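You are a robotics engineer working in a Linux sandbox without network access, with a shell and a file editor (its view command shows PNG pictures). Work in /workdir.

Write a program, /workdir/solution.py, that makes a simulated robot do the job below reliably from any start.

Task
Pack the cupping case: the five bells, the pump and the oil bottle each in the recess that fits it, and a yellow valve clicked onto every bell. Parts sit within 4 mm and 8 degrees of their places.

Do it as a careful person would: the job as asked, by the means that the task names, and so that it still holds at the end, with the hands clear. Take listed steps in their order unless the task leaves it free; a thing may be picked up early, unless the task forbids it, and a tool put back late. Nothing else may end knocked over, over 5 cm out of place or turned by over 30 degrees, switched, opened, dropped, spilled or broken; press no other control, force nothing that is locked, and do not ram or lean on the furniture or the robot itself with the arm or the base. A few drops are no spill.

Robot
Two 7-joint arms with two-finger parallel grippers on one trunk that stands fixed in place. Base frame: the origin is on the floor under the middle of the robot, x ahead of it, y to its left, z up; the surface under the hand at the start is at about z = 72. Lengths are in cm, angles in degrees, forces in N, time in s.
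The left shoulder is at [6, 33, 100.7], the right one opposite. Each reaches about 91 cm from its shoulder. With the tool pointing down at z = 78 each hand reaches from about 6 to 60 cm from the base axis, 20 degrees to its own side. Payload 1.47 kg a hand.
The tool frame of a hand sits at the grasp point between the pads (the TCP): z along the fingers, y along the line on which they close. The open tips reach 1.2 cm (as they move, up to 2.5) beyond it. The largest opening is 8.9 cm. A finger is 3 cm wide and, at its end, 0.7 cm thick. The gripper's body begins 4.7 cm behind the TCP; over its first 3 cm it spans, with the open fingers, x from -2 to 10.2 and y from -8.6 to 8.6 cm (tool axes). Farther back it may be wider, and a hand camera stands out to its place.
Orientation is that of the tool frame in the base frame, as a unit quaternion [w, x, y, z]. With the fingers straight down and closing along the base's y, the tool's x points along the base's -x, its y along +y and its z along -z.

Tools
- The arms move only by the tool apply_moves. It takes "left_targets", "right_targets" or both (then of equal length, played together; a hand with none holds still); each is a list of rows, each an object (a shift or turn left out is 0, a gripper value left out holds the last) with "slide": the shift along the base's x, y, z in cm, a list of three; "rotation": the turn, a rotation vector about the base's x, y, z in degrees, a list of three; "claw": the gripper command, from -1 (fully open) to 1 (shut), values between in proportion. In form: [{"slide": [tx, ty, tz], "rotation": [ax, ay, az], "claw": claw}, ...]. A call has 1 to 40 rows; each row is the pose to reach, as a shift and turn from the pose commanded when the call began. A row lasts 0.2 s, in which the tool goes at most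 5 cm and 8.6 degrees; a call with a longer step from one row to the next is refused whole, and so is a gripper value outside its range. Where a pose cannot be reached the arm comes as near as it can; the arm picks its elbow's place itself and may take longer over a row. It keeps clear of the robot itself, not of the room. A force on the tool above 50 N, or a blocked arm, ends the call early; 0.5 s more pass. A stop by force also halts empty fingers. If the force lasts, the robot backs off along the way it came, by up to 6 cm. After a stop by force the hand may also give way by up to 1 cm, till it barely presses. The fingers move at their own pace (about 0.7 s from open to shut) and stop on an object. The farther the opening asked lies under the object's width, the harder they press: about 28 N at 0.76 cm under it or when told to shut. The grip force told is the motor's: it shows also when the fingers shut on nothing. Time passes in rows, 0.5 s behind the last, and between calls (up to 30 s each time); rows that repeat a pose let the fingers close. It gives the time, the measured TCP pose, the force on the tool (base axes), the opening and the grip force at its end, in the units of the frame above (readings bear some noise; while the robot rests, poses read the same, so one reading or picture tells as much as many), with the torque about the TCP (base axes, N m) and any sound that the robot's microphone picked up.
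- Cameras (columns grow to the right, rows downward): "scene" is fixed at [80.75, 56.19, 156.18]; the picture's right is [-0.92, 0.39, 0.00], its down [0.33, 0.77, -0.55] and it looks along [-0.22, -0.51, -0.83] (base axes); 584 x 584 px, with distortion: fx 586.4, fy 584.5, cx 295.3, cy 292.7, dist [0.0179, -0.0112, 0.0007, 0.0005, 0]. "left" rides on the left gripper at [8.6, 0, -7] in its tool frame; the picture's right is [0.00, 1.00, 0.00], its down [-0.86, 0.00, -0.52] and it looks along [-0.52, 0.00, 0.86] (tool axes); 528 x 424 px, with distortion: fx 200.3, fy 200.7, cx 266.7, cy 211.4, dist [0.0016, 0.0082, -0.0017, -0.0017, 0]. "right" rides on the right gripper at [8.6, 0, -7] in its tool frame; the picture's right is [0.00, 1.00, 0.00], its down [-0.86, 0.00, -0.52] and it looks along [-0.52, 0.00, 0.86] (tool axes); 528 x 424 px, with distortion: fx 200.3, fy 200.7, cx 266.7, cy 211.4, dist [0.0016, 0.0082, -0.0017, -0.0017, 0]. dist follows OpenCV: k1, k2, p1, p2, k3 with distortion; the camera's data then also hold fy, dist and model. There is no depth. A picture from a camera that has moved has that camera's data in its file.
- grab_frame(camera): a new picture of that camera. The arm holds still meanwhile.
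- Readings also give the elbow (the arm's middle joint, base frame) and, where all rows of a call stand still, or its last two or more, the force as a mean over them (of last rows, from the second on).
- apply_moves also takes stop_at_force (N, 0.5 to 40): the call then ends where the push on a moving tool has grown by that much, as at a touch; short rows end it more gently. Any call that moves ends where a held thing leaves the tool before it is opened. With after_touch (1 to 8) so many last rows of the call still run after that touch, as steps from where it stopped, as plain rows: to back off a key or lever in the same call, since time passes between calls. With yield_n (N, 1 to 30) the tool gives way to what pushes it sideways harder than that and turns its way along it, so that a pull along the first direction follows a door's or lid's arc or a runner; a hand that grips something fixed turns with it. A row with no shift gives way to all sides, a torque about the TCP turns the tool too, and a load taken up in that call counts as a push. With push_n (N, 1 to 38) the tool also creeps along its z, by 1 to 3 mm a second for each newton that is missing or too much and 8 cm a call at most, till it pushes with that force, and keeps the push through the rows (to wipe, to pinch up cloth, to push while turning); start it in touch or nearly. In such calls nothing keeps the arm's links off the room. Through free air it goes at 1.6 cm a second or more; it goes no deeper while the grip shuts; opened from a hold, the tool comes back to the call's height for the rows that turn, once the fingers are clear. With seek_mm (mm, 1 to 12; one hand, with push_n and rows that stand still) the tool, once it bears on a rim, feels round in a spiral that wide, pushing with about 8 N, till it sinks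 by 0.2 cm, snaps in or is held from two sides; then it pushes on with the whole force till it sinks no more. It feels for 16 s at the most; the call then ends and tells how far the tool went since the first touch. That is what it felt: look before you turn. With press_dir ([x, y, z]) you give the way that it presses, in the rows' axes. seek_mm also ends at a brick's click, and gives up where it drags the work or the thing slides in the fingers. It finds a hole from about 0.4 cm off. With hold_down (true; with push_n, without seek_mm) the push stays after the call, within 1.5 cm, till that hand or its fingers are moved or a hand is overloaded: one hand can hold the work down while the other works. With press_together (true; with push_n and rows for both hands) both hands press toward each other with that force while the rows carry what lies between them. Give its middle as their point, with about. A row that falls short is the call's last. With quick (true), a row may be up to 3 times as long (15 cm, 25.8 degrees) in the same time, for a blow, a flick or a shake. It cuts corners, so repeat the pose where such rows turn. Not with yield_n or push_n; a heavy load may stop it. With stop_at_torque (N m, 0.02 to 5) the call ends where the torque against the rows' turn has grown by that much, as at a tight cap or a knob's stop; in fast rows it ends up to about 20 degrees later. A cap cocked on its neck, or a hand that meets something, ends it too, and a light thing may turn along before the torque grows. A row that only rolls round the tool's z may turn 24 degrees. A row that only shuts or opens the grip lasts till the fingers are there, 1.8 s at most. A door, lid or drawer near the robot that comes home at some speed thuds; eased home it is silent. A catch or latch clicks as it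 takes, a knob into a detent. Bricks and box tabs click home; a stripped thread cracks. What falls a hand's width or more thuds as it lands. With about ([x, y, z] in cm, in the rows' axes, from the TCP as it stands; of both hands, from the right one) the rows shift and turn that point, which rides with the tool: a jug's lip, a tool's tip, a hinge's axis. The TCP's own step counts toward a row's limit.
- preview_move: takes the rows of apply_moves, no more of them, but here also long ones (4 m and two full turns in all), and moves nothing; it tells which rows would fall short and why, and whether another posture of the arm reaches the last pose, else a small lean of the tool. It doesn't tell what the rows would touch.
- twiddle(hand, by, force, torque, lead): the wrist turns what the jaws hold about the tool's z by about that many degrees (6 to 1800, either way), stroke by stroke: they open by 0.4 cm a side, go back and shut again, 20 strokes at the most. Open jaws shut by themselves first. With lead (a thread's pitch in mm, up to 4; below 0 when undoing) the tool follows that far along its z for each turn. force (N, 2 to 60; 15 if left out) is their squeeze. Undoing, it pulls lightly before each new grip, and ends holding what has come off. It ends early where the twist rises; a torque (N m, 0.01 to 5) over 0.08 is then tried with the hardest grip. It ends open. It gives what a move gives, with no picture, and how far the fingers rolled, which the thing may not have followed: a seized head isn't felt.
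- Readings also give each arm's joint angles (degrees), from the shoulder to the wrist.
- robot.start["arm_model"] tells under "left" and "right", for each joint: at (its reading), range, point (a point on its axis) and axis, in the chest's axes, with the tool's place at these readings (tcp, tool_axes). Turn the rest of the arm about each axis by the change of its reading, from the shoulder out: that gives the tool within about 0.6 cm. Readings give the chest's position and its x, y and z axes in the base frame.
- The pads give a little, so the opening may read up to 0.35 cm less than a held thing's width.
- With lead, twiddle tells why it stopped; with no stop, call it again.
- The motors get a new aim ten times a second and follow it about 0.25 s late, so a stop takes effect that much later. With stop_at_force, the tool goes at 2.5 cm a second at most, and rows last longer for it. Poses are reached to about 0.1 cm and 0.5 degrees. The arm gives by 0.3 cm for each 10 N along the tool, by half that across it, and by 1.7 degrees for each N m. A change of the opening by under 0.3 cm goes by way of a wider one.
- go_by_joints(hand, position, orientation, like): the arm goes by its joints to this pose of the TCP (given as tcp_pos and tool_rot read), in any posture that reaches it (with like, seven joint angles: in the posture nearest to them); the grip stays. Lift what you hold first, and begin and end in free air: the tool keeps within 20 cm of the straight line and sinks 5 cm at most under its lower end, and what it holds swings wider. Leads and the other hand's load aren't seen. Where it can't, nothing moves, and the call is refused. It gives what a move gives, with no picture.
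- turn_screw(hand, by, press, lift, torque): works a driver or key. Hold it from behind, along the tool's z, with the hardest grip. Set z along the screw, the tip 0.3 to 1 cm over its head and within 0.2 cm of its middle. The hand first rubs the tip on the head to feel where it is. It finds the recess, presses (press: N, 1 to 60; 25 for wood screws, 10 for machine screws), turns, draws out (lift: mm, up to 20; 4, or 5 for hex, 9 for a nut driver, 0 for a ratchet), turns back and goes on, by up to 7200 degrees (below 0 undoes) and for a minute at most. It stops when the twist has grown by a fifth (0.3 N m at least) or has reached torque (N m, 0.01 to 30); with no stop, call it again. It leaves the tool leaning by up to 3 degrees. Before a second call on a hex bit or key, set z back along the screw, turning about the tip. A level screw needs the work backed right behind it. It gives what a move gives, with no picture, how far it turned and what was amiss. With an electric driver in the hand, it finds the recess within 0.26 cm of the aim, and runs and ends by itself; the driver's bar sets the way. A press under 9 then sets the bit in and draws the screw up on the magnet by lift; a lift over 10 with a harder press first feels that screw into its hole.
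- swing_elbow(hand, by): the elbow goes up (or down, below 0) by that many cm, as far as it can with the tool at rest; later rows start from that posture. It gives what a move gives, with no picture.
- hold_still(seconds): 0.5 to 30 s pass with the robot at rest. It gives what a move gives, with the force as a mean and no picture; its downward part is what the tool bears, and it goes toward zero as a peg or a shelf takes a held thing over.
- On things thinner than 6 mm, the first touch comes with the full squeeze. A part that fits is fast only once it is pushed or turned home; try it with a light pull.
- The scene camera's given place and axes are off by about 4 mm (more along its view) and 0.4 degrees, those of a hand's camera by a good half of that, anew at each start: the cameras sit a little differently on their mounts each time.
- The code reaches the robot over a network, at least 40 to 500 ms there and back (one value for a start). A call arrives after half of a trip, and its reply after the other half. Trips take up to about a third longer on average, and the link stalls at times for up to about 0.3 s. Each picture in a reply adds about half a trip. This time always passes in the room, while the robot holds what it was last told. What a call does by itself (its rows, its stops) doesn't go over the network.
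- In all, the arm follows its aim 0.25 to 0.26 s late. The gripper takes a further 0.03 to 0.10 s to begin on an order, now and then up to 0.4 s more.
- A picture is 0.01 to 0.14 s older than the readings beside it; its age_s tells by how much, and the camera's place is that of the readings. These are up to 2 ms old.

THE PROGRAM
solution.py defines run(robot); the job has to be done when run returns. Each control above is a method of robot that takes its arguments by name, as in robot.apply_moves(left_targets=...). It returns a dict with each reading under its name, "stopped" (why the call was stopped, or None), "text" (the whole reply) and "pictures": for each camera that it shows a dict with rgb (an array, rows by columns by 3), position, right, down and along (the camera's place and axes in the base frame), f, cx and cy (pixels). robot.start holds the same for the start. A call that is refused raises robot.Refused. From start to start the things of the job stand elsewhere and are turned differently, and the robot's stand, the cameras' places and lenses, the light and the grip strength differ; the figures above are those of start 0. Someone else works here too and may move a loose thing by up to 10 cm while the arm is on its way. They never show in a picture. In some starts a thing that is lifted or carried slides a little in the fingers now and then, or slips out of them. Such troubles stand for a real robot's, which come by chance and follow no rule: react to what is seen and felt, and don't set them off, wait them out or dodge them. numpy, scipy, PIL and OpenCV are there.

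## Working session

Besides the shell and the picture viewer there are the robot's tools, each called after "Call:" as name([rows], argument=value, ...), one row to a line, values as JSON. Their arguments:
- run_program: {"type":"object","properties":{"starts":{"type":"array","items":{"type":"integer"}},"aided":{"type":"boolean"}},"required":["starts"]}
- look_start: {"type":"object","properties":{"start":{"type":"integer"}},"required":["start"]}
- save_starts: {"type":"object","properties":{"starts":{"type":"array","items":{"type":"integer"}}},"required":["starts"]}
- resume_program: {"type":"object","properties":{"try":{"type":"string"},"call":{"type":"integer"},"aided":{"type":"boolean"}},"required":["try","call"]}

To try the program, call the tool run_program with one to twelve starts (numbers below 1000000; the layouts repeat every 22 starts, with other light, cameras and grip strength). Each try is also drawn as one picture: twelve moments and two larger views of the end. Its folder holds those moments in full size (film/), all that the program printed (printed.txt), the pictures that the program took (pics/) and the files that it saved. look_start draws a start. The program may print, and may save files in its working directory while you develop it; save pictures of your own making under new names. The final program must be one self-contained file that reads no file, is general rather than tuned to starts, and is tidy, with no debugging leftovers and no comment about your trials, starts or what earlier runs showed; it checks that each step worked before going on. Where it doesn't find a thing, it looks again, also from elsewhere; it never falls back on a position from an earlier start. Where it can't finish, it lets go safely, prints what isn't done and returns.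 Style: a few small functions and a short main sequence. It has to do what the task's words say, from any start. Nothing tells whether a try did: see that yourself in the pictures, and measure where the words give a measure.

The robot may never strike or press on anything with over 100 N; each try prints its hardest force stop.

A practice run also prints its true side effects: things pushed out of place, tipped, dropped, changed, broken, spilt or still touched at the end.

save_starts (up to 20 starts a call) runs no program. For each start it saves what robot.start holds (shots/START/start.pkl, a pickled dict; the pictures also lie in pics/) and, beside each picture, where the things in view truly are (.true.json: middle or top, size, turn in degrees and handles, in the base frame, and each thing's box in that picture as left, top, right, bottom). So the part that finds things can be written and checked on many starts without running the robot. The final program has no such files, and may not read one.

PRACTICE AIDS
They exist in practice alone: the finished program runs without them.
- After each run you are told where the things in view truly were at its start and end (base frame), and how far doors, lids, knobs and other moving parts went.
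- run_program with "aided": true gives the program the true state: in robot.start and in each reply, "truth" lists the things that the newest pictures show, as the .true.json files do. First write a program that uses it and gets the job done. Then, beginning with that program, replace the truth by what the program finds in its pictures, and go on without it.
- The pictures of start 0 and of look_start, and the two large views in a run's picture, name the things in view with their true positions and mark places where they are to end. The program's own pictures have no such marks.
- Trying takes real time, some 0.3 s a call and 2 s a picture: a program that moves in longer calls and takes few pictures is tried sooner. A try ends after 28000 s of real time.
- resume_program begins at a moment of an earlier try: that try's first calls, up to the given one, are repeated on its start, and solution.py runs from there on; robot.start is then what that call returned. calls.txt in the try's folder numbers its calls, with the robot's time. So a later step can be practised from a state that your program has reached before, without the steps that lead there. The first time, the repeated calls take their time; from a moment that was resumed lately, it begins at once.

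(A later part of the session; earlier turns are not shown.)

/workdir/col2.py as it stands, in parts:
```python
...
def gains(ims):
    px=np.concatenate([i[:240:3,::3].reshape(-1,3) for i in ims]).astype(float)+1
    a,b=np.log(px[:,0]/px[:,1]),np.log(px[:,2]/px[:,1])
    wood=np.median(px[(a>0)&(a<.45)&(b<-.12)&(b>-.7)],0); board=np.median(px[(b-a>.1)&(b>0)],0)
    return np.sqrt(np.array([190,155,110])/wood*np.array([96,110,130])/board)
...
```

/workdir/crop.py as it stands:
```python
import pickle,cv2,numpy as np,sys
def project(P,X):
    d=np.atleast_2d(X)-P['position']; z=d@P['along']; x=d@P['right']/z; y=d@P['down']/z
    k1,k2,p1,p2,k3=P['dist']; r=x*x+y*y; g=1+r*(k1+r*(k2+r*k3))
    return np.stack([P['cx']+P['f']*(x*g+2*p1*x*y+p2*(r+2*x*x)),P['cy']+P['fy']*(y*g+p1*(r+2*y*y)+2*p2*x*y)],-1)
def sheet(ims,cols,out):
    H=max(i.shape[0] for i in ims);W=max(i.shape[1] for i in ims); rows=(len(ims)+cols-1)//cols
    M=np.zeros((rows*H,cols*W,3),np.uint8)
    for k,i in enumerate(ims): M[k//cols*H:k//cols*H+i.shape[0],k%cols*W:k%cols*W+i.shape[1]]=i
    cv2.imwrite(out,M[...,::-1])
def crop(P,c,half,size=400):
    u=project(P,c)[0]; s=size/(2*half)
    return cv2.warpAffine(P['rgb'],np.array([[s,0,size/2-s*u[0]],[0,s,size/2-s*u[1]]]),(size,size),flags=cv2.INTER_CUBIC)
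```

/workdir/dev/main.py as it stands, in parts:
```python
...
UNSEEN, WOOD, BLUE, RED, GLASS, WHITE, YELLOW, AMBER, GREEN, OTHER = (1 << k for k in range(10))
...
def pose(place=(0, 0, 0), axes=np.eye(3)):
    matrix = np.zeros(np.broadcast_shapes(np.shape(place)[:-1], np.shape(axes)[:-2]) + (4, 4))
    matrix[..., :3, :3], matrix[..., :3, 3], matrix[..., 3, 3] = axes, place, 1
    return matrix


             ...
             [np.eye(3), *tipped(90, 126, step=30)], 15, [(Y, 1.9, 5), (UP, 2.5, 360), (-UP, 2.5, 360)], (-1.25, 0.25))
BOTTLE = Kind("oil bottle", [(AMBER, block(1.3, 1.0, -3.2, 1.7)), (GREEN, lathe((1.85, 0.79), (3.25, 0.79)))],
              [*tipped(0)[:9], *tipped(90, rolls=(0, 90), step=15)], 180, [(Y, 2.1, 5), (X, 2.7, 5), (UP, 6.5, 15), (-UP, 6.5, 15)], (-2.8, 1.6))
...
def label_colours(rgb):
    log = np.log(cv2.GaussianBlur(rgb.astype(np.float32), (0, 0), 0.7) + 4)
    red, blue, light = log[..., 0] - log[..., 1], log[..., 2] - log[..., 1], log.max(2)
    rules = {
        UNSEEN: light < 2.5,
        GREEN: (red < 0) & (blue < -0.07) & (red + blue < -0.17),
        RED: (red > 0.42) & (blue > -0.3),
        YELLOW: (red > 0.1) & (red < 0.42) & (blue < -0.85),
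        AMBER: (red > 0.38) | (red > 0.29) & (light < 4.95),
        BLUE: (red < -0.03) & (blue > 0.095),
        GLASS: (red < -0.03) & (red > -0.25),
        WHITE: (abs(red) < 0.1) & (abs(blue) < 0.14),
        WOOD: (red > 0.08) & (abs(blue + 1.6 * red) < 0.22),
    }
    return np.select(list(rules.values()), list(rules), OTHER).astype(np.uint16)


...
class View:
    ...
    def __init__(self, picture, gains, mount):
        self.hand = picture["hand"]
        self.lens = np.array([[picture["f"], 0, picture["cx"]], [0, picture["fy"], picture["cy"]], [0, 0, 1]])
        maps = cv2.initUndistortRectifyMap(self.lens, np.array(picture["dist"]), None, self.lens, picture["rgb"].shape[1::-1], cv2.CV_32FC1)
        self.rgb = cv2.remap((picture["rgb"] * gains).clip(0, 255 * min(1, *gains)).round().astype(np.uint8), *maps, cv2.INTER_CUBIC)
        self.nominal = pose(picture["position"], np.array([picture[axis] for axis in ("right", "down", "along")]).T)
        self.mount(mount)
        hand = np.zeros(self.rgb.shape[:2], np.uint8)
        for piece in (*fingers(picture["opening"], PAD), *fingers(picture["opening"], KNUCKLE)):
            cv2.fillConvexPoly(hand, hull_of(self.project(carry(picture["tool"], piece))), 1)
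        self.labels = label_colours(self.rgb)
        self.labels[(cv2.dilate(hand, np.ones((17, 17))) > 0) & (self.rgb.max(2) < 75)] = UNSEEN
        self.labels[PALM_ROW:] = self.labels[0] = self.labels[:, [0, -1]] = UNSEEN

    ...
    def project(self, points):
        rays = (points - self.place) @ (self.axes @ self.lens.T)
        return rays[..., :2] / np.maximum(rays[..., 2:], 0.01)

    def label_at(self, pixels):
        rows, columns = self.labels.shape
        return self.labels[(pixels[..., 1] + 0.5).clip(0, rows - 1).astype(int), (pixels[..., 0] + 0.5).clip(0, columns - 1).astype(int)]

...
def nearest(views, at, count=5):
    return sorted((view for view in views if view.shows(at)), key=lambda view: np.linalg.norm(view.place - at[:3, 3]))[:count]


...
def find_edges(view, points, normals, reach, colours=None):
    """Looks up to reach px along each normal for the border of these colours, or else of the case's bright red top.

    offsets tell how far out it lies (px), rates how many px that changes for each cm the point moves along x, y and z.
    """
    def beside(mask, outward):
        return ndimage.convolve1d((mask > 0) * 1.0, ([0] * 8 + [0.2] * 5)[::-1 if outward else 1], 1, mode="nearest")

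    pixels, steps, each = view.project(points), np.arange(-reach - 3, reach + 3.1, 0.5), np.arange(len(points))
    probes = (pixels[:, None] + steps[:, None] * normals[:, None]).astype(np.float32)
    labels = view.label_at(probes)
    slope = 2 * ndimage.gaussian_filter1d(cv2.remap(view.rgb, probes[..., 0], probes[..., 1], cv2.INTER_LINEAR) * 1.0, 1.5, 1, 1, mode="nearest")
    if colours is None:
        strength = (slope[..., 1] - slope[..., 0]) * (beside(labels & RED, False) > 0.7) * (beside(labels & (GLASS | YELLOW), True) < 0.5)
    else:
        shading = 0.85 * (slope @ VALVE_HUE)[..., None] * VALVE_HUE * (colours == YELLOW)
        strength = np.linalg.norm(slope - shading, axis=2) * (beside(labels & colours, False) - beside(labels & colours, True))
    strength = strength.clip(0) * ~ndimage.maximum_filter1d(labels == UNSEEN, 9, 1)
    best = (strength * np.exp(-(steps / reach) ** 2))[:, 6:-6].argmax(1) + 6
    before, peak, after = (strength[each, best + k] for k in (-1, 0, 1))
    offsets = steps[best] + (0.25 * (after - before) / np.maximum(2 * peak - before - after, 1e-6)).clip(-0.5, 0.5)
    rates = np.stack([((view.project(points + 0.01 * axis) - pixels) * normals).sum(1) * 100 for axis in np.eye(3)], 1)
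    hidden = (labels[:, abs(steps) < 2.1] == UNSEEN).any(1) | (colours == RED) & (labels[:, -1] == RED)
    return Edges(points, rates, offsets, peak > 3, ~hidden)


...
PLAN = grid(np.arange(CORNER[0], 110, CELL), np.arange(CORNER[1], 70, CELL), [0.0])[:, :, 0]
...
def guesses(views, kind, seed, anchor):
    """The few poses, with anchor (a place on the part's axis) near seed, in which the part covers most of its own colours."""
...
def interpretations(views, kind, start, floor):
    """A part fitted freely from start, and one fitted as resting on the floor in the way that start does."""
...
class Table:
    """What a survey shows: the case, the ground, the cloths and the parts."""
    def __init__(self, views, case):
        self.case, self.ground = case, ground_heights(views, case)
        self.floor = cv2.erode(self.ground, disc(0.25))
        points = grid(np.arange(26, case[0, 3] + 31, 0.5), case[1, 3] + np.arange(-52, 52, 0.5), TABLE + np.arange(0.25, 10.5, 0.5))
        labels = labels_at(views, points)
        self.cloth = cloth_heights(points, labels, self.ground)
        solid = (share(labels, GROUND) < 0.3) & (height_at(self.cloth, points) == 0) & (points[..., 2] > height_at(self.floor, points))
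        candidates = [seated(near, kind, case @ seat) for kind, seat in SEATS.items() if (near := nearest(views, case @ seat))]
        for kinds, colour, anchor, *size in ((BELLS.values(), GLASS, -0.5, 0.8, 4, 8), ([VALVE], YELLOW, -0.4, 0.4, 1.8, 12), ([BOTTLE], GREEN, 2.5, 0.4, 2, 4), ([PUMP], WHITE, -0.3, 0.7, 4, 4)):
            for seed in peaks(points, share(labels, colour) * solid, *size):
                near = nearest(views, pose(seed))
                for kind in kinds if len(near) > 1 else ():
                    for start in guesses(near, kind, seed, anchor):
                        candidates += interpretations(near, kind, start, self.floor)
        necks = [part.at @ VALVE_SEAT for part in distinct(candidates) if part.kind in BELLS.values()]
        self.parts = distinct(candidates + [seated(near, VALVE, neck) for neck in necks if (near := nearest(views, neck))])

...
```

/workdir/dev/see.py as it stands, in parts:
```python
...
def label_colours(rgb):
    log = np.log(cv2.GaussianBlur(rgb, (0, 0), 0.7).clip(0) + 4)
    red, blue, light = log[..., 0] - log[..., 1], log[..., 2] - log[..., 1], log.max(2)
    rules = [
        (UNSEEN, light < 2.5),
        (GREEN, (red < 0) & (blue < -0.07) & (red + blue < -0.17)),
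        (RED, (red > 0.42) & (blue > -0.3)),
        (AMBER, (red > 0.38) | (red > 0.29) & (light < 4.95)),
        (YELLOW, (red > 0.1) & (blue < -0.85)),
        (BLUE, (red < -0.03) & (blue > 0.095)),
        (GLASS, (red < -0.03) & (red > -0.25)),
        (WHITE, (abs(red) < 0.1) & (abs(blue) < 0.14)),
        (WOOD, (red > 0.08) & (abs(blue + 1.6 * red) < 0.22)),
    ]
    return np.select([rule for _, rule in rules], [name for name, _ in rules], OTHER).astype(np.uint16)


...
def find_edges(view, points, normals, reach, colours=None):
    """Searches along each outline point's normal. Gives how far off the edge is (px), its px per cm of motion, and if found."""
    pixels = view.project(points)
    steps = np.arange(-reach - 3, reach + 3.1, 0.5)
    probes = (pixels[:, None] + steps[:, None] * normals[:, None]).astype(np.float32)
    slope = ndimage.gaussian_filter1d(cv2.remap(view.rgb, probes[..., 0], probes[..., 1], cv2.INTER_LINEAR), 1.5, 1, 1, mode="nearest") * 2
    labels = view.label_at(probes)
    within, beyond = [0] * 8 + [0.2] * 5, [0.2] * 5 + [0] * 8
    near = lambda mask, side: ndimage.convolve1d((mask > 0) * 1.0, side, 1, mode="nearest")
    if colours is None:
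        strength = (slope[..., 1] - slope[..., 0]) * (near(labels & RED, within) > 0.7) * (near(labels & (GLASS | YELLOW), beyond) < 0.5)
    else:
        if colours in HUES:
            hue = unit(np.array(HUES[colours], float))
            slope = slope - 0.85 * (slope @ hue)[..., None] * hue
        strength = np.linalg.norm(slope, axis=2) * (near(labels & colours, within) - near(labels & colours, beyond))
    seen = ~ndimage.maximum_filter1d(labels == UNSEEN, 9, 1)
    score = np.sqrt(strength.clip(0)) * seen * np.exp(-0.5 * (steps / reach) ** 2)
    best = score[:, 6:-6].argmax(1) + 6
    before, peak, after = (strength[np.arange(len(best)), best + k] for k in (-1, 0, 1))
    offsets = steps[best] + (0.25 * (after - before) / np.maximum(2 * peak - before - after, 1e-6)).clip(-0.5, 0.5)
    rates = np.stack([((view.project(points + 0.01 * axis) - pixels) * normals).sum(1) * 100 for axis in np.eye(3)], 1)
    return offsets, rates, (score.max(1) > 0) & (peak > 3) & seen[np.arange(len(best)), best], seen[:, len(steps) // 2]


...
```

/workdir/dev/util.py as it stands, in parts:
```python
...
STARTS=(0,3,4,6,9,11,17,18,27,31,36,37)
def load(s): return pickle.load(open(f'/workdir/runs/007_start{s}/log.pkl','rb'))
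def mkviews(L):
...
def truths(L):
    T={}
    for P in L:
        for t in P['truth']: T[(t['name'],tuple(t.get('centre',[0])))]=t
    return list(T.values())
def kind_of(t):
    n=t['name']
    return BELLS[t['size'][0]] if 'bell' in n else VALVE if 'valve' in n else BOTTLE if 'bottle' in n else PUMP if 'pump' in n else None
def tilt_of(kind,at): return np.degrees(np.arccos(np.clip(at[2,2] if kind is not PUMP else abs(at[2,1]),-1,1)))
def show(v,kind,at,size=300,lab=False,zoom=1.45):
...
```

```bash
cd /workdir && cat dev/util.py && cat dev/t6.py && cat lib.py && cat solution.py
```

```text
import sys,pickle,glob,time; sys.path[:0]=['/workdir/dev','/workdir']
import numpy as np,cv2
from crop import sheet
import main as M
from main import *
np.set_printoptions(precision=2,suppress=True,linewidth=170,legacy='1.25')
PAL={1:(0,0,0),2:(190,150,100),4:(40,60,160),8:(200,0,0),16:(0,220,220),32:(255,255,255),64:(255,255,0),128:(255,120,0),256:(0,160,0),512:(255,0,255)}
LUT=np.zeros((1025,3),np.uint8)
for k,v in PAL.items(): LUT[k]=v
STARTS=(0,3,4,6,9,11,17,18,27,31,36,37)
def load(s): return pickle.load(open(f'/workdir/runs/007_start{s}/log.pkl','rb'))
def mkviews(L):
    g={cam:colour_gains([P for P in L if P['cam']==cam and P['tag'] in('survey','case')]) for cam in('left','right')}
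    V=[]
    for P in L:
        if P['cam']=='scene': continue
        v=View(dict(P,hand=P['cam'],tool=pose(*P['tool']),opening=P['width']),g[P['cam']],np.zeros(6)); v.tag=P['tag']; V.append(v)
    C=[v for v in V if v.tag in ('survey','case')]
    case,m,n=fit_case(C,rectangle_of(C,RED,CASE_TOP)[0],{'left':np.zeros(6),'right':np.zeros(6)})
    for v in V: v.mount(m[v.hand])
    return V,C,case
def truths(L):
    T={}
    for P in L:
        for t in P['truth']: T[(t['name'],tuple(t.get('centre',[0])))]=t
    return list(T.values())
def kind_of(t):
    n=t['name']
    return BELLS[t['size'][0]] if 'bell' in n else VALVE if 'valve' in n else BOTTLE if 'bottle' in n else PUMP if 'pump' in n else None
def tilt_of(kind,at): return np.degrees(np.arccos(np.clip(at[2,2] if kind is not PUMP else abs(at[2,1]),-1,1)))
def show(v,kind,at,size=300,lab=False,zoom=1.45):
    c=at[:3,3]; H=np.ptp(kind.points,axis=0).max()
    u=v.project(c); k=size/(zoom*H*200/((c-v.place)@v.axes[:,2])); A=np.array([[k,0,size/2-k*u[0]],[0,k,size/2-k*u[1]]])
    im=cv2.warpAffine(v.rgb,A,(size,size),flags=cv2.INTER_CUBIC) if not lab else cv2.warpAffine(LUT[v.labels],A,(size,size),flags=0)
    for col,p,n in outlines(v,kind,at):
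        e=find_edges(v,p,n,2,col)
        for q,o,ff,nn in zip(v.project(p),e.offsets,e.found,n):
            cv2.circle(im,tuple(((A@[*q,1])*8).round().astype(int)),8,(255,0,255) if not lab else (128,0,128),-1,16,3)
            if ff: cv2.circle(im,tuple(((A@[*(q+o*nn),1])*8).round().astype(int)),6,(0,255,0),-1,16,3)
    return im
def hmap(T):
    h=np.maximum(T.heights(),T.cloth)[::-1,::-1]
    return cv2.applyColorMap(((h-71.5)*22).clip(0,255).astype(np.uint8),cv2.COLORMAP_TURBO)[...,::-1]
from util import *
err={}; ims=[]
for s in STARTS:
    L=load(s); V,S,case=mkviews(L); T=[t for t in truths(L) if kind_of(t)]
    t0=time.time(); W=Table(S,case); out=[]; ims.append(hmap(W))
    pickle.dump((case,W.ground,W.cloth,[(p.kind.name,p.at) for p in W.parts]),open(f'/workdir/dev/table{s}.pkl','wb'))
    for p in W.parts:
        t=min([t for t in T if kind_of(t) is p.kind],key=lambda t:np.linalg.norm(p.at[:3,3]-t['centre'])); e=p.at[:3,3]-t['centre']
        tilt=tilt_of(p.kind,p.at)
        err.setdefault(p.kind.name,[]).append([*e,tilt-t['tilt'],p.score])
        if np.linalg.norm(e)>.25 or abs(tilt-t['tilt'])>5 or p.score<.45: out.append((p.kind.name,p.at[:3,3].round(1),e.round(2),round(tilt),t['tilt'],round(p.score,2),len(p.views)))
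    print(s,len(W.parts),len(T),'t %.1f'%(time.time()-t0),[(t['name'],t['centre']) for t in T if min(np.linalg.norm(p.at[:3,3]-t['centre']) for p in W.parts)>1])
    for o in out: print('    ',*o)
for k,e in err.items(): print(k,np.median(e,0),1.48*np.median(abs(e-np.median(e,0)),0),np.min(e,0)[-1].round(2))
sheet(ims,3,'/workdir/v/m1.png')
import numpy as np, pickle, os, sys, time, cv2
from scipy.spatial.transform import Rotation as Rot
np.set_printoptions(precision=2,suppress=True,linewidth=160)
SG={'left':1,'right':-1}
def frame(az,tilt):
    a,t=np.radians([az,tilt]); h=np.array([np.cos(a),np.sin(a),0]); u=np.array([0,0,1.])
    z=h*np.sin(t)-u*np.cos(t); x=h*np.cos(t)+u*np.sin(t)
    return np.column_stack([x,np.cross(z,x),z])
def quat(R): q=Rot.from_matrix(R).as_quat(); return [float(q[3]),*map(float,q[:3])]
def pose(r,h):
    q=r[h+'_tool_rot']; return np.array(r[h+'_tcp_pos']),Rot.from_quat([*q[1:],q[0]]).as_matrix()
def radial(h,c): return np.degrees(np.arctan2(c[1]-33*SG[h],c[0]-6))
def tip(w): return 1.2+np.sqrt(5.5**2-(3.5465-(8.89-w)/2)**2)-4.204
def claw(w): return float(np.clip(1-2*w/8.88,-1,1))
class B:
    def __init__(s,robot):
        s.robot=robot; s.r=robot.start; s.log=[]; s.cmd={h:pose(s.r,h) for h in SG}
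    def joints(s,h,p,R,like=[0,-30,0,145,0,45,0]):
        s.r=s.robot.go_by_joints(hand=h,position=list(map(float,p)),orientation=quat(R),like=like); s.cmd[h]=(np.array(p,float),R)
    def show(s,h,tag=''):
        p,R=s.cmd[h]; p1,R1=pose(s.r,h)
        extra=[l for l in s.r['text'].split('\n') if not l.startswith(('time_s','left_','right_','chest'))]
        print(tag,h,s.r['time_s'],p1,'err',p1-p,Rot.from_matrix(R1@R.T).as_rotvec(degrees=True),'F',s.r[h+'_ft_force'],'w',s.r[h+'_width'],s.r[h+'_finger_force'],s.r['stopped'],np.round(s.r[h+'_joint angles']).astype(int),extra)
    def move(s,h,p,R=None,claw=None,step=4,hold=0,quiet=False,**k):
        p0,R0=s.cmd[h]; R=R0 if R is None else R; d=np.array(p)-p0; w=Rot.from_matrix(R@R0.T).as_rotvec(degrees=True)
        n=int(max(1,np.ceil(np.linalg.norm(d)/step),np.ceil(np.linalg.norm(w)/8)))
        rows=[dict(slide=list(d*min(i,n)/n),rotation=list(w*min(i,n)/n),**({} if claw is None else {'claw':claw})) for i in range(1,n+1+hold)]
        s.r=s.robot.apply_moves(**{h+'_targets':rows},**k); s.cmd[h]=(np.array(p,float),R)
        if not quiet or s.r['stopped']: s.show(h,'move')
        if s.r['stopped'] or 'push_n' in k: s.cmd[h]=pose(s.r,h)
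    def still(s,h,t=0.5):
        s.r=s.robot.hold_still(seconds=t); s.show(h,'still')
    def pic(s,c,tag=''):
        r=s.robot.grab_frame(camera=c); P=r['pictures'][c]; P['tag']=tag; P['cam']=c; P['truth']=r.get('truth')
        if c!='scene': P['tool']=pose(s.r,c); P['cmd']=s.cmd[c]; P['width']=s.r[c+'_width']
        s.log.append(P); return P
    def save(s): pickle.dump(s.log,open('log.pkl','wb'))
def things(T,key): return [t for t in T if key in t['name']]
REC={'largest':(4.15,8.93),'large c':(4.73,-.5),'medium':(4.75,-9.45),'small c':(-3,9.92),'smallest':(-2.21,2.97),'bottle':(-1.81,-10.02),'pump':(-7.2,-.5)}
def exact(b,h,p,R=None,n=2,**k):
    p=np.array(p,float); b.move(h,p,R,hold=1,**k); R=b.cmd[h][1]
    for i in range(n):
        e=p-pose(b.r,h)[0]
        if np.linalg.norm(e)<.04: break
        b.move(h,b.cmd[h][0]+e,quiet=True,hold=1); print('   corr',e,'->',p-pose(b.r,h)[0])
def up(z): return np.array([0,0,z*1.])
def truth(b,h,key):
    P=b.pic(h,key); print('TRUTH',[(t['name'][:9],t['centre'],t['yaw'],t['tilt']) for t in things(P['truth'],key)])
def rel(b,h,d,**k): b.move(h,b.cmd[h][0]+d,**k)
def grip(b,h,w): b.move(h,b.cmd[h][0],claw=claw(w))
import sys; sys.path.insert(0,'/workdir')
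from lib import *
def run(robot):
    b=B(robot)
    for h in SG:
        p,R=b.cmd[h]
        if p[2]<98: b.move(h,[p[0],p[1],98],quiet=True)
        b.joints(h,[40,SG[h]*40,100],frame(0,10),like=[0,-30,0,145,0,45,0])
    # cabinet views
    for p,az in (([55,25,92],-10),([60,-5,92],0),([60,35,88],-30),([62,5,84],0)):
        b.move('left',p,frame(az,75 if p[2]<90 else 90),quiet=True,hold=1); b.pic('left','cab')
    b.move('left',[60,5,95],quiet=True)
    # gripper views: left hand hangs, right camera looks at it
    b.move('left',[48,12,100],frame(90,0),quiet=True)
    b.move('right',[48,-14,92],frame(90,100),quiet=True,hold=1); b.show('right')
    for w in (8.88,6.5,3.5,0.5):
        b.move('left',b.cmd['left'][0],claw=claw(w),quiet=True); b.move('left',b.cmd['left'][0],quiet=True); P=b.pic('right','grip'); P['other']=pose(b.r,'left'); P['ow']=b.r['left_width']
    b.move('left',b.cmd['left'][0],claw=claw(3.5),quiet=True)
    for az in (45,0,-90):
        b.move('left',[48,12,100],frame(az,0),quiet=True,hold=1); P=b.pic('right','grip'); P['other']=pose(b.r,'left'); P['ow']=b.r['left_width']
    b.move('right',[40,-40,100],frame(0,10),quiet=True)
    b.move('left',[48,12,90],frame(0,10),quiet=True)
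    def prev(p,R):
        p0,R0=b.cmd['left']
        r=robot.preview_move(left_targets=[dict(slide=list(np.array(p)-p0),rotation=list(Rot.from_matrix(R@R0.T).as_rotvec(degrees=True)))])
        return r
    r=prev([60,10,78],frame(0,-35)); print(r)
    r=prev([42,0,78],frame(-40,-35)); print(r)
    b.save()
```

View /workdir/start0/pics/000_scene.png

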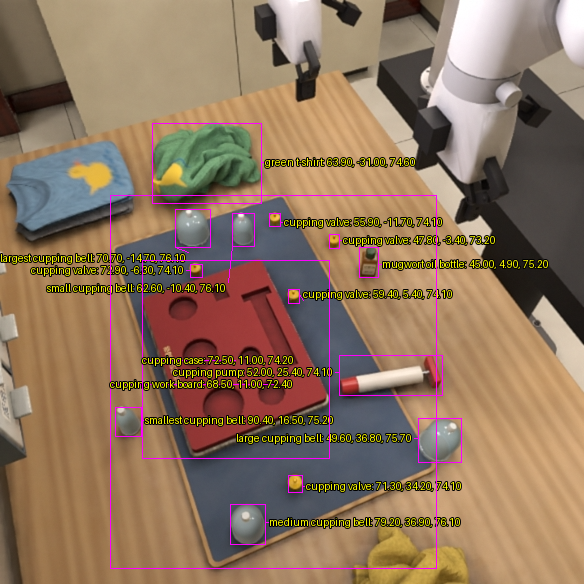

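```bash
cd /workdir && cat crop.py && ls runs runs/007_start36 shots/3 && cat shots/3/pics/*scene*.true.json | head -c 3500; ls shots/3/pics; python3 --version; nproc; free -m
```

```text
import pickle,cv2,numpy as np,sys
def project(P,X):
    d=np.atleast_2d(X)-P['position']; z=d@P['along']; x=d@P['right']/z; y=d@P['down']/z
    k1,k2,p1,p2,k3=P['dist']; r=x*x+y*y; g=1+r*(k1+r*(k2+r*k3))
    return np.stack([P['cx']+P['f']*(x*g+2*p1*x*y+p2*(r+2*x*x)),P['cy']+P['fy']*(y*g+p1*(r+2*y*y)+2*p2*x*y)],-1)
def sheet(ims,cols,out):
    H=max(i.shape[0] for i in ims);W=max(i.shape[1] for i in ims); rows=(len(ims)+cols-1)//cols
    M=np.zeros((rows*H,cols*W,3),np.uint8)
    for k,i in enumerate(ims): M[k//cols*H:k//cols*H+i.shape[0],k%cols*W:k%cols*W+i.shape[1]]=i
    cv2.imwrite(out,M[...,::-1])
def crop(P,c,half,size=400):
    u=project(P,c)[0]; s=size/(2*half)
    return cv2.warpAffine(P['rgb'],np.array([[s,0,size/2-s*u[0]],[0,s,size/2-s*u[1]]]),(size,size),flags=cv2.INTER_CUBIC)
runs:
002_start1
004_start1
005_start1
006_start1
007_start0
007_start11
007_start17
007_start18
007_start27
007_start3
007_start31
007_start36
007_start37
007_start4
007_start6
007_start9
008_start1

runs/007_start36:
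calls.txt
film
film.png
log.pkl
pics
printed.txt
solution.py

shots/3:
pics
start.pkl
{"time_s": 0.0, "things": [{"name": "largest cupping bell", "centre": [67.3, -19.2, 76.1], "size": [5.8, 5.8, 6.4], "yaw": 53.0, "tilt": 0, "foot_top_z": [72.9, 79.3], "box": [377, 353, 416, 400]}, {"name": "large cupping bell", "centre": [68.9, 24.0, 76.1], "size": [5.1, 5.1, 6.4], "yaw": -90.0, "tilt": 0, "foot_top_z": [72.9, 79.3], "box": [232, 255, 257, 289]}, {"name": "medium cupping bell", "centre": [83.2, 18.0, 75.2], "size": [4.4, 4.4, 6.4], "yaw": -44.0, "tilt": 0, "foot_top_z": [72.0, 78.4], "box": [307, 248, 328, 281]}, {"name": "small cupping bell", "centre": [34.3, 1.0, 75.2], "size": [3.7, 3.7, 6.4], "yaw": -126.0, "tilt": 0, "foot_top_z": [72.0, 78.4], "box": [134, 379, 161, 422]}, {"name": "smallest cupping bell", "centre": [58.6, -18.2, 76.1], "size": [3.0, 3.0, 6.4], "yaw": 57.0, "tilt": 0, "foot_top_z": [72.9, 79.3], "box": [342, 371, 362, 413]}, {"name": "cupping pump", "centre": [42.6, 25.5, 73.8], "size": [15.0, 4.6, 2.5], "yaw": 14.0, "tilt": 7, "foot_top_z": [71.7, 75.9], "box": [86, 294, 161, 348]}, {"name": "mugwort oil bottle", "centre": [62.0, 28.1, 76.1], "size": [2.7, 2.1, 6.5], "yaw": 29.0, "tilt": 0, "foot_top_z": [72.9, 79.4], "box": [196, 256, 212, 289]}, {"name": "cupping valve", "centre": [42.8, -5.3, 73.2], "size": [1.9, 1.9, 2.5], "yaw": 67.0, "tilt": 0, "foot_top_z": [72.0, 74.5], "box": [212, 399, 225, 416]}, {"name": "cupping valve", "centre": [49.3, -21.1, 74.1], "size": [1.9, 1.9, 2.5], "yaw": 58.0, "tilt": 0, "foot_top_z": [72.9, 75.4], "box": [312, 430, 325, 448]}, {"name": "cupping valve", "centre": [40.4, 15.6, 73.2], "size": [1.9, 1.9, 2.5], "yaw": 85.0, "tilt": 0, "foot_top_z": [72.0, 74.5], "box": [132, 345, 144, 361]}, {"name": "cupping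 valve", "centre": [72.0, -31.3, 72.9], "size": [1.9, 1.9, 2.5], "yaw": 31.0, "tilt": 90, "foot_top_z": [71.6, 74.2]}, {"name": "cupping valve", "centre": [83.6, -13.9, 72.9], "size": [1.9, 1.9, 2.5], "yaw": -27.0, "tilt": 126, "foot_top_z": [71.3, 74.5], "box": [429, 331, 442, 343]}, {"name": "green t-shirt", "centre": [58.9, -41.0, 74.6], "corners": [[48.4, -49.6, 72.2], [63.7, -50.9, 72.5], [68.9, -35.0, 76.4], [49.0, -33.7, 73.2]], "top_z": 79.5, "box": [379, 409, 561, 585]}, {"name": "yellow t-shirt", "centre": [59.6, 45.4, 75.0], "corners": [[47.8, 48.3, 73.1], [57.7, 33.2, 73.7], [68.3, 48.3, 75.4], [58.0, 55.8, 72.2]], "top_z": 82.5, "box": [92, 210, 189, 285]}]}000_left.json
000_left.png
000_left.true.json
000_right.json
000_right.png
000_right.true.json
000_scene.json
000_scene.png
000_scene.true.json
Python 3.13.15
2
               total        used        free      shared  buff/cache   available
Mem:            3984         349        3318          13         537        3635
Swap:              0           0           0
```

```bash
cd /workdir && python3 - <<'E'
s=open('dev/main.py').read()
s=s.replace('''        self.rgb = cv2.remap((picture["rgb"] * gains).clip(0, 255 * min(1, *gains)).round().astype(np.uint8), *maps, cv2.INTER_CUBIC)
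''','''        balanced = picture["rgb"] * np.where(picture["rgb"].min(2, keepdims=True) > 235, gains.mean(), gains)
        self.rgb = cv2.remap(balanced.astype(np.float32), *maps, cv2.INTER_CUBIC).clip(0)
''')
s=s.replace("cv2.GaussianBlur(rgb.astype(np.float32), (0, 0), 0.7)","cv2.GaussianBlur(rgb, (0, 0), 0.7)")
s=s.replace("cv2.INTER_LINEAR) * 1.0, 1.5","cv2.INTER_LINEAR), 1.5")
s=s.replace("([BOTTLE], GREEN, 2.5, 0.4, 2, 4), ","([BOTTLE], GREEN, 2.5, 0.3, 2, 3), ([BOTTLE], AMBER, -0.7, 0.6, 3, 2), ")
open('dev/main.py','w').write(s)
s=open('dev/util.py').read()
s=s.replace("cv2.warpAffine(v.rgb,A","cv2.warpAffine(v.rgb.clip(0,255).astype(np.uint8),A")
open('dev/util.py','w').write(s)
E
cd dev && time python3 t6.py
```

```text
0 12 12 t 7.2 []
     valve [72.8 -6.5 73.8] [-0.06 -0.2  -0.3 ] 126 0 0.55 5
3 12 12 t 7.7 []
     valve [40.6 15.5 73.3] [ 0.16 -0.05  0.06] 9 0 0.71 5
4 12 12 t 6.2 []
     valve [ 54.8 -35.8  72.9] [-0.19  0.18 -0.  ] 126 126 0.58 2
6 12 12 t 7.3 []
9 12 13 t 7.9 [('small cupping bell', [60.5, -23.9, 76.1])]
     valve [ 44.5 -20.7  72.8] [ 0.01 -0.1  -0.1 ] 110 90 0.61 4
11 12 12 t 7.2 []
17 12 12 t 8.2 []
     valve [54.1  7.8 74.1] [ 0.05 -0.06  0.01] 8 0 0.64 5
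18 12 12 t 7.9 []
     valve [43.5 -7.3 72.7] [-0.02  0.07 -0.21] 111 90 0.62 5
27 12 12 t 6.9 []
     valve [ 55.6 -11.8  74.1] [0.03 0.08 0.  ] 10 0 0.71 5
31 12 12 t 7.0 []
     valve [ 44.5 -20.6  72.7] [ 0.   -0.03 -0.18] 115 90 0.57 3
36 12 12 t 7.1 []
37 11 12 t 7.7 [('mugwort oil bottle', [41.9, 7.2, 73.0])]
4.4 cm bell [-0.01  0.02 -0.03  0.03  0.81] [0.04 0.05 0.   0.02 0.04] 0.78
5.1 cm bell [-0.01  0.03 -0.03  0.03  0.85] [0.03 0.06 0.   0.02 0.03] 0.76
5.8 cm bell [ 0.01 -0.01 -0.02  0.04  0.83] [0.04 0.03 0.   0.02 0.04] 0.78
valve [-0.01  0.01  0.05  0.01  0.7 ] [0.04 0.06 0.   0.   0.11] 0.5
3.7 cm bell [-0.02 -0.01 -0.03  0.02  0.81] [0.04 0.05 0.   0.02 0.04] 0.66
3.0 cm bell [ 0.   -0.02 -0.03  0.05  0.79] [0.04 0.05 0.   0.03 0.01] 0.67
pump [0.   0.02 0.04 0.04 0.68] [0.02 0.04 0.03 0.14 0.11] 0.58
oil bottle [-0.03  0.01  0.    0.06  0.57] [0.06 0.02 0.   0.03 0.05] 0.52
real	1m44.457s
user	1m44.156s
sys	0m0.721s
```

```bash
cd /workdir/dev && cat > t2.py <<'E'
from util import *
ims=[]
for s in (37,36):
    L=load(s); V,S,case=mkviews(L); t=[t for t in truths(L) if kind_of(t) is BOTTLE][0]; print(t)
    at=pose(t['centre'])
    near=nearest(S,at)
    W=Table(S,case)
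    c=[]
    for st in guesses(near,BOTTLE,np.array(t['centre']),0):
        c+=interpretations(near,BOTTLE,st,W.floor)
    print([(p.at[:3,3],tilt_of(BOTTLE,p.at),round(p.score,2)) for p in c])
    b=max(c,key=lambda p:p.score)
    for lab in (0,1):
        ims+=[show(v,BOTTLE,b.at,240,lab) for v in near]+[np.zeros((240,240,3),np.uint8)]*(5-len(near))
sheet(ims,5,'/workdir/v/m1.png')
E
python3 t2.py
```

```text
{'name': 'mugwort oil bottle', 'centre': [41.9, 7.2, 73.0], 'size': [2.7, 2.1, 6.5], 'yaw': -94.0, 'tilt': 90, 'foot_top_z': [72.0, 74.1]}
[(array([41.6 ,  6.99, 72.39]), 0.4643747740174263, -1.27), (array([42.31,  7.38, 75.2 ]), 0.006156434190068088, 0.07), (array([41.96,  7.16, 73.15]), 92.13638405338527, 0.31), (array([41.87,  7.16, 73.  ]), 90.02935939850929, 0.35), (array([41.96,  7.12, 73.15]), 91.53389371545188, 0.08), (array([42.06,  7.21, 73.3 ]), 90.02527241304763, 0.19), (array([41.97,  7.23, 73.29]), 94.41686924834997, 0.15), (array([42.05,  7.23, 73.3 ]), 90.02713386168917, 0.21)]
{'name': 'mugwort oil bottle', 'centre': [73.2, 39.2, 73.3], 'size': [2.7, 2.1, 6.5], 'yaw': 76.0, 'tilt': 90, 'foot_top_z': [72.0, 74.7]}
[(array([72.98, 39.73, 72.99]), 13.113316931943976, -1.0), (array([73.09, 39.75, 75.2 ]), 0.02804287111156736, 0.12), (array([73.35, 39.2 , 73.26]), 89.17217258875615, 0.34), (array([73.4 , 39.27, 73.  ]), 89.99206766597698, 0.37), (array([73.14, 39.13, 73.46]), 90.55609974274161, 0.45), (array([73.25, 39.15, 73.3 ]), 90.02377226584026, 0.56), (array([73.15, 39.11, 73.47]), 89.98879697025819, 0.43), (array([73.25, 39.15, 73.3 ]), 90.01482848991758, 0.55)]
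```

View /workdir/v/m1.png

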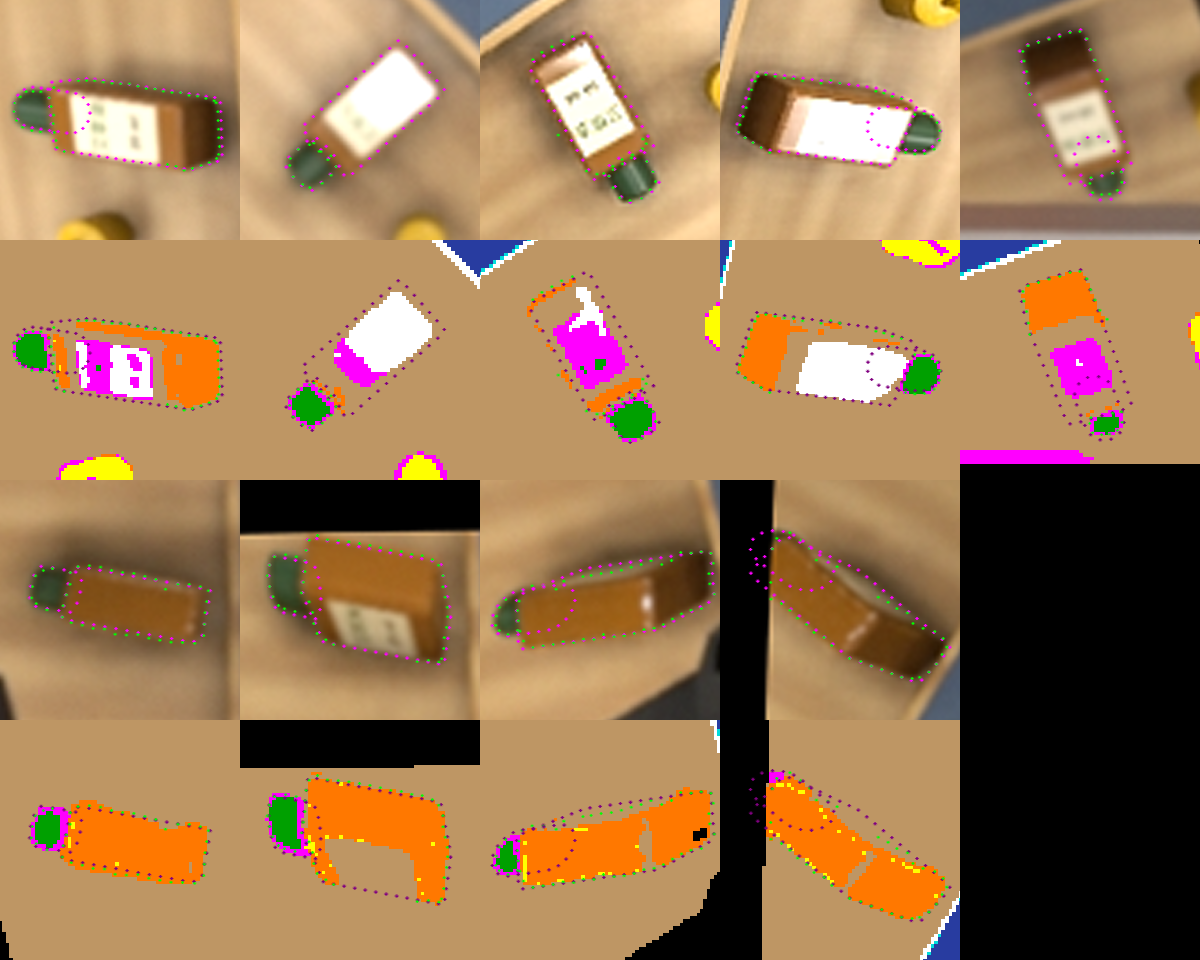

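```bash
cd /workdir/dev && cat > t3.py <<'E'
from util import *
for s in STARTS:
    L=load(s); V,S,case=mkviews(L); t=[t for t in truths(L) if kind_of(t) is BOTTLE][0]
    w=[];b=[]
    for v in S:
        log=np.log(cv2.GaussianBlur(v.rgb,(0,0),.7)+4); red=log[...,0]-log[...,1]; blue=log[...,2]-log[...,1]; light=log.max(2)
        pts=PLAN[40:240:2,::2].reshape(-1,3)+[0,0,72]
        pts=pts[(np.linalg.norm(pts-t['centre'],axis=1)>6)&(pts[:,0]<75)]
        u=v.project(pts); lab=v.label_at(u); k=(lab&(WOOD|AMBER))>0; u=u[k].round().astype(int)
        w.append(np.c_[red[u[:,1],u[:,0]],blue[u[:,1],u[:,0]],light[u[:,1],u[:,0]]])
    w=np.concatenate(w); w=w[w[:,2]>4.95]
    print(s,'wood red pct',np.percentile(w[:,0],[5,50,95,99,99.7]),'blue',np.percentile(w[:,1],[.3,1,5,50,95]),'light',np.median(w[:,2]))
E
python3 t3.py
```

```text
0 wood red pct [0.16 0.19 0.23 0.25 0.26] blue [-0.45 -0.41 -0.38 -0.32 -0.25] light 5.4022503
3 wood red pct [0.15 0.19 0.23 0.24 0.26] blue [-0.47 -0.42 -0.38 -0.3  -0.22] light 5.3806257
4 wood red pct [0.16 0.19 0.23 0.25 0.26] blue [-0.45 -0.41 -0.38 -0.31 -0.22] light 5.3929863
6 wood red pct [0.15 0.19 0.23 0.25 0.26] blue [-0.47 -0.41 -0.38 -0.3  -0.22] light 5.370024
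9 wood red pct [0.15 0.19 0.23 0.24 0.26] blue [-0.46 -0.41 -0.38 -0.31 -0.23] light 5.3870916
11 wood red pct [0.1  0.18 0.22 0.23 0.24] blue [-0.43 -0.39 -0.36 -0.29 -0.21] light 5.374252
17 wood red pct [0.16 0.19 0.22 0.24 0.26] blue [-0.47 -0.41 -0.37 -0.3  -0.22] light 5.35882
18 wood red pct [0.16 0.19 0.23 0.25 0.26] blue [-0.44 -0.39 -0.36 -0.3  -0.22] light 5.367665
27 wood red pct [0.16 0.19 0.23 0.25 0.26] blue [-0.43 -0.41 -0.38 -0.31 -0.23] light 5.3890038
31 wood red pct [0.16 0.19 0.23 0.25 0.27] blue [-0.47 -0.42 -0.39 -0.32 -0.23] light 5.339153
36 wood red pct [0.16 0.19 0.23 0.25 0.26] blue [-0.46 -0.42 -0.39 -0.32 -0.23] light 5.397154
37 wood red pct [0.15 0.19 0.23 0.25 0.26] blue [-0.44 -0.41 -0.38 -0.32 -0.23] light 5.3803363
```

```bash
cd /workdir/dev && sed -i 's/AMBER: (red > 0.38) | (red > 0.29) \& (light < 4.95),/AMBER: red > 0.28,/' main.py && grep -n "AMBER:" main.py && sed -i 's/\[(AMBER, block(1.3/[(AMBER | WHITE | OTHER, block(1.3/' main.py && python3 t2.py && python3 t6.py
```

```text
205:        AMBER: red > 0.28,
{'name': 'mugwort oil bottle', 'centre': [41.9, 7.2, 73.0], 'size': [2.7, 2.1, 6.5], 'yaw': -94.0, 'tilt': 90, 'foot_top_z': [72.0, 74.1]}
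[(array([42.55,  7.08, 73.25]), 8.27908305716216, -0.75), (array([43.48,  6.99, 75.2 ]), 0.04100408793919011, 0.2), (array([41.72,  7.19, 72.59]), 4.975088246757249, -1.11), (array([42.2 ,  7.24, 75.2 ]), 0.009175821285621428, 0.16), (array([41.85,  7.15, 73.  ]), 91.95562121870579, 0.47), (array([41.85,  7.15, 73.  ]), 90.03277926959429, 0.53), (array([41.96,  7.16, 73.28]), 94.42128385638345, 0.35), (array([42.01,  7.16, 73.3 ]), 90.03298750023193, 0.4)]
{'name': 'mugwort oil bottle', 'centre': [73.2, 39.2, 73.3], 'size': [2.7, 2.1, 6.5], 'yaw': 76.0, 'tilt': 90, 'foot_top_z': [72.0, 74.7]}
[(array([72.85, 39.28, 73.  ]), 10.20210152468688, -1.03), (array([73.1 , 39.68, 75.2 ]), 0.036009156997870655, 0.16), (array([72.85, 37.71, 73.6 ]), 91.56618638369143, 0.36), (array([72.92, 37.73, 73.3 ]), 90.00710605937255, 0.4), (array([73.17, 39.13, 73.49]), 91.57027977241422, 0.42), (array([73.24, 39.19, 73.3 ]), 90.02312867019143, 0.5), (array([73.12, 39.12, 73.57]), 90.72770575282739, 0.43), (array([73.23, 39.18, 73.3 ]), 90.01872930988029, 0.5)]
0 12 12 t 8.6 []
     valve [72.8 -6.5 73.8] [-0.06 -0.2  -0.3 ] 126 0 0.55 5
3 12 12 t 8.4 []
     valve [40.6 15.5 73.3] [ 0.16 -0.05  0.06] 9 0 0.71 5
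4 12 12 t 6.3 []
     valve [ 54.8 -35.8  72.9] [-0.19  0.18 -0.  ] 126 126 0.58 2
6 12 12 t 6.7 []
9 12 13 t 7.1 [('small cupping bell', [60.5, -23.9, 76.1])]
     valve [ 44.5 -20.7  72.8] [ 0.01 -0.1  -0.1 ] 110 90 0.61 4
11 12 12 t 6.8 []
17 12 12 t 7.9 []
     valve [54.1  7.8 74.1] [ 0.05 -0.06  0.01] 8 0 0.64 5
18 12 12 t 7.6 []
     valve [43.5 -7.3 72.7] [-0.02  0.07 -0.21] 111 90 0.62 5
27 12 12 t 7.0 []
     valve [ 55.6 -11.8  74.1] [0.03 0.08 0.  ] 10 0 0.71 5
31 12 12 t 7.6 []
     valve [ 44.5 -20.6  72.7] [ 0.   -0.03 -0.18] 115 90 0.57 3
36 12 12 t 7.7 []
37 12 12 t 7.6 []
4.4 cm bell [-0.01  0.02 -0.03  0.03  0.81] [0.04 0.05 0.   0.02 0.04] 0.78
5.1 cm bell [-0.01  0.03 -0.03  0.03  0.85] [0.03 0.06 0.   0.02 0.03] 0.76
5.8 cm bell [ 0.01 -0.01 -0.02  0.04  0.83] [0.04 0.03 0.   0.02 0.04] 0.78
valve [-0.01  0.01  0.05  0.01  0.7 ] [0.04 0.06 0.   0.   0.11] 0.5
3.7 cm bell [-0.02 -0.01 -0.03  0.02  0.81] [0.04 0.05 0.   0.02 0.04] 0.66
3.0 cm bell [ 0.   -0.02 -0.03  0.05  0.79] [0.04 0.05 0.   0.03 0.01] 0.67
pump [0.   0.02 0.04 0.04 0.68] [0.02 0.04 0.03 0.14 0.11] 0.58
oil bottle [-0.01  0.01  0.    0.06  0.68] [0.06 0.04 0.   0.04 0.04] 0.5
```

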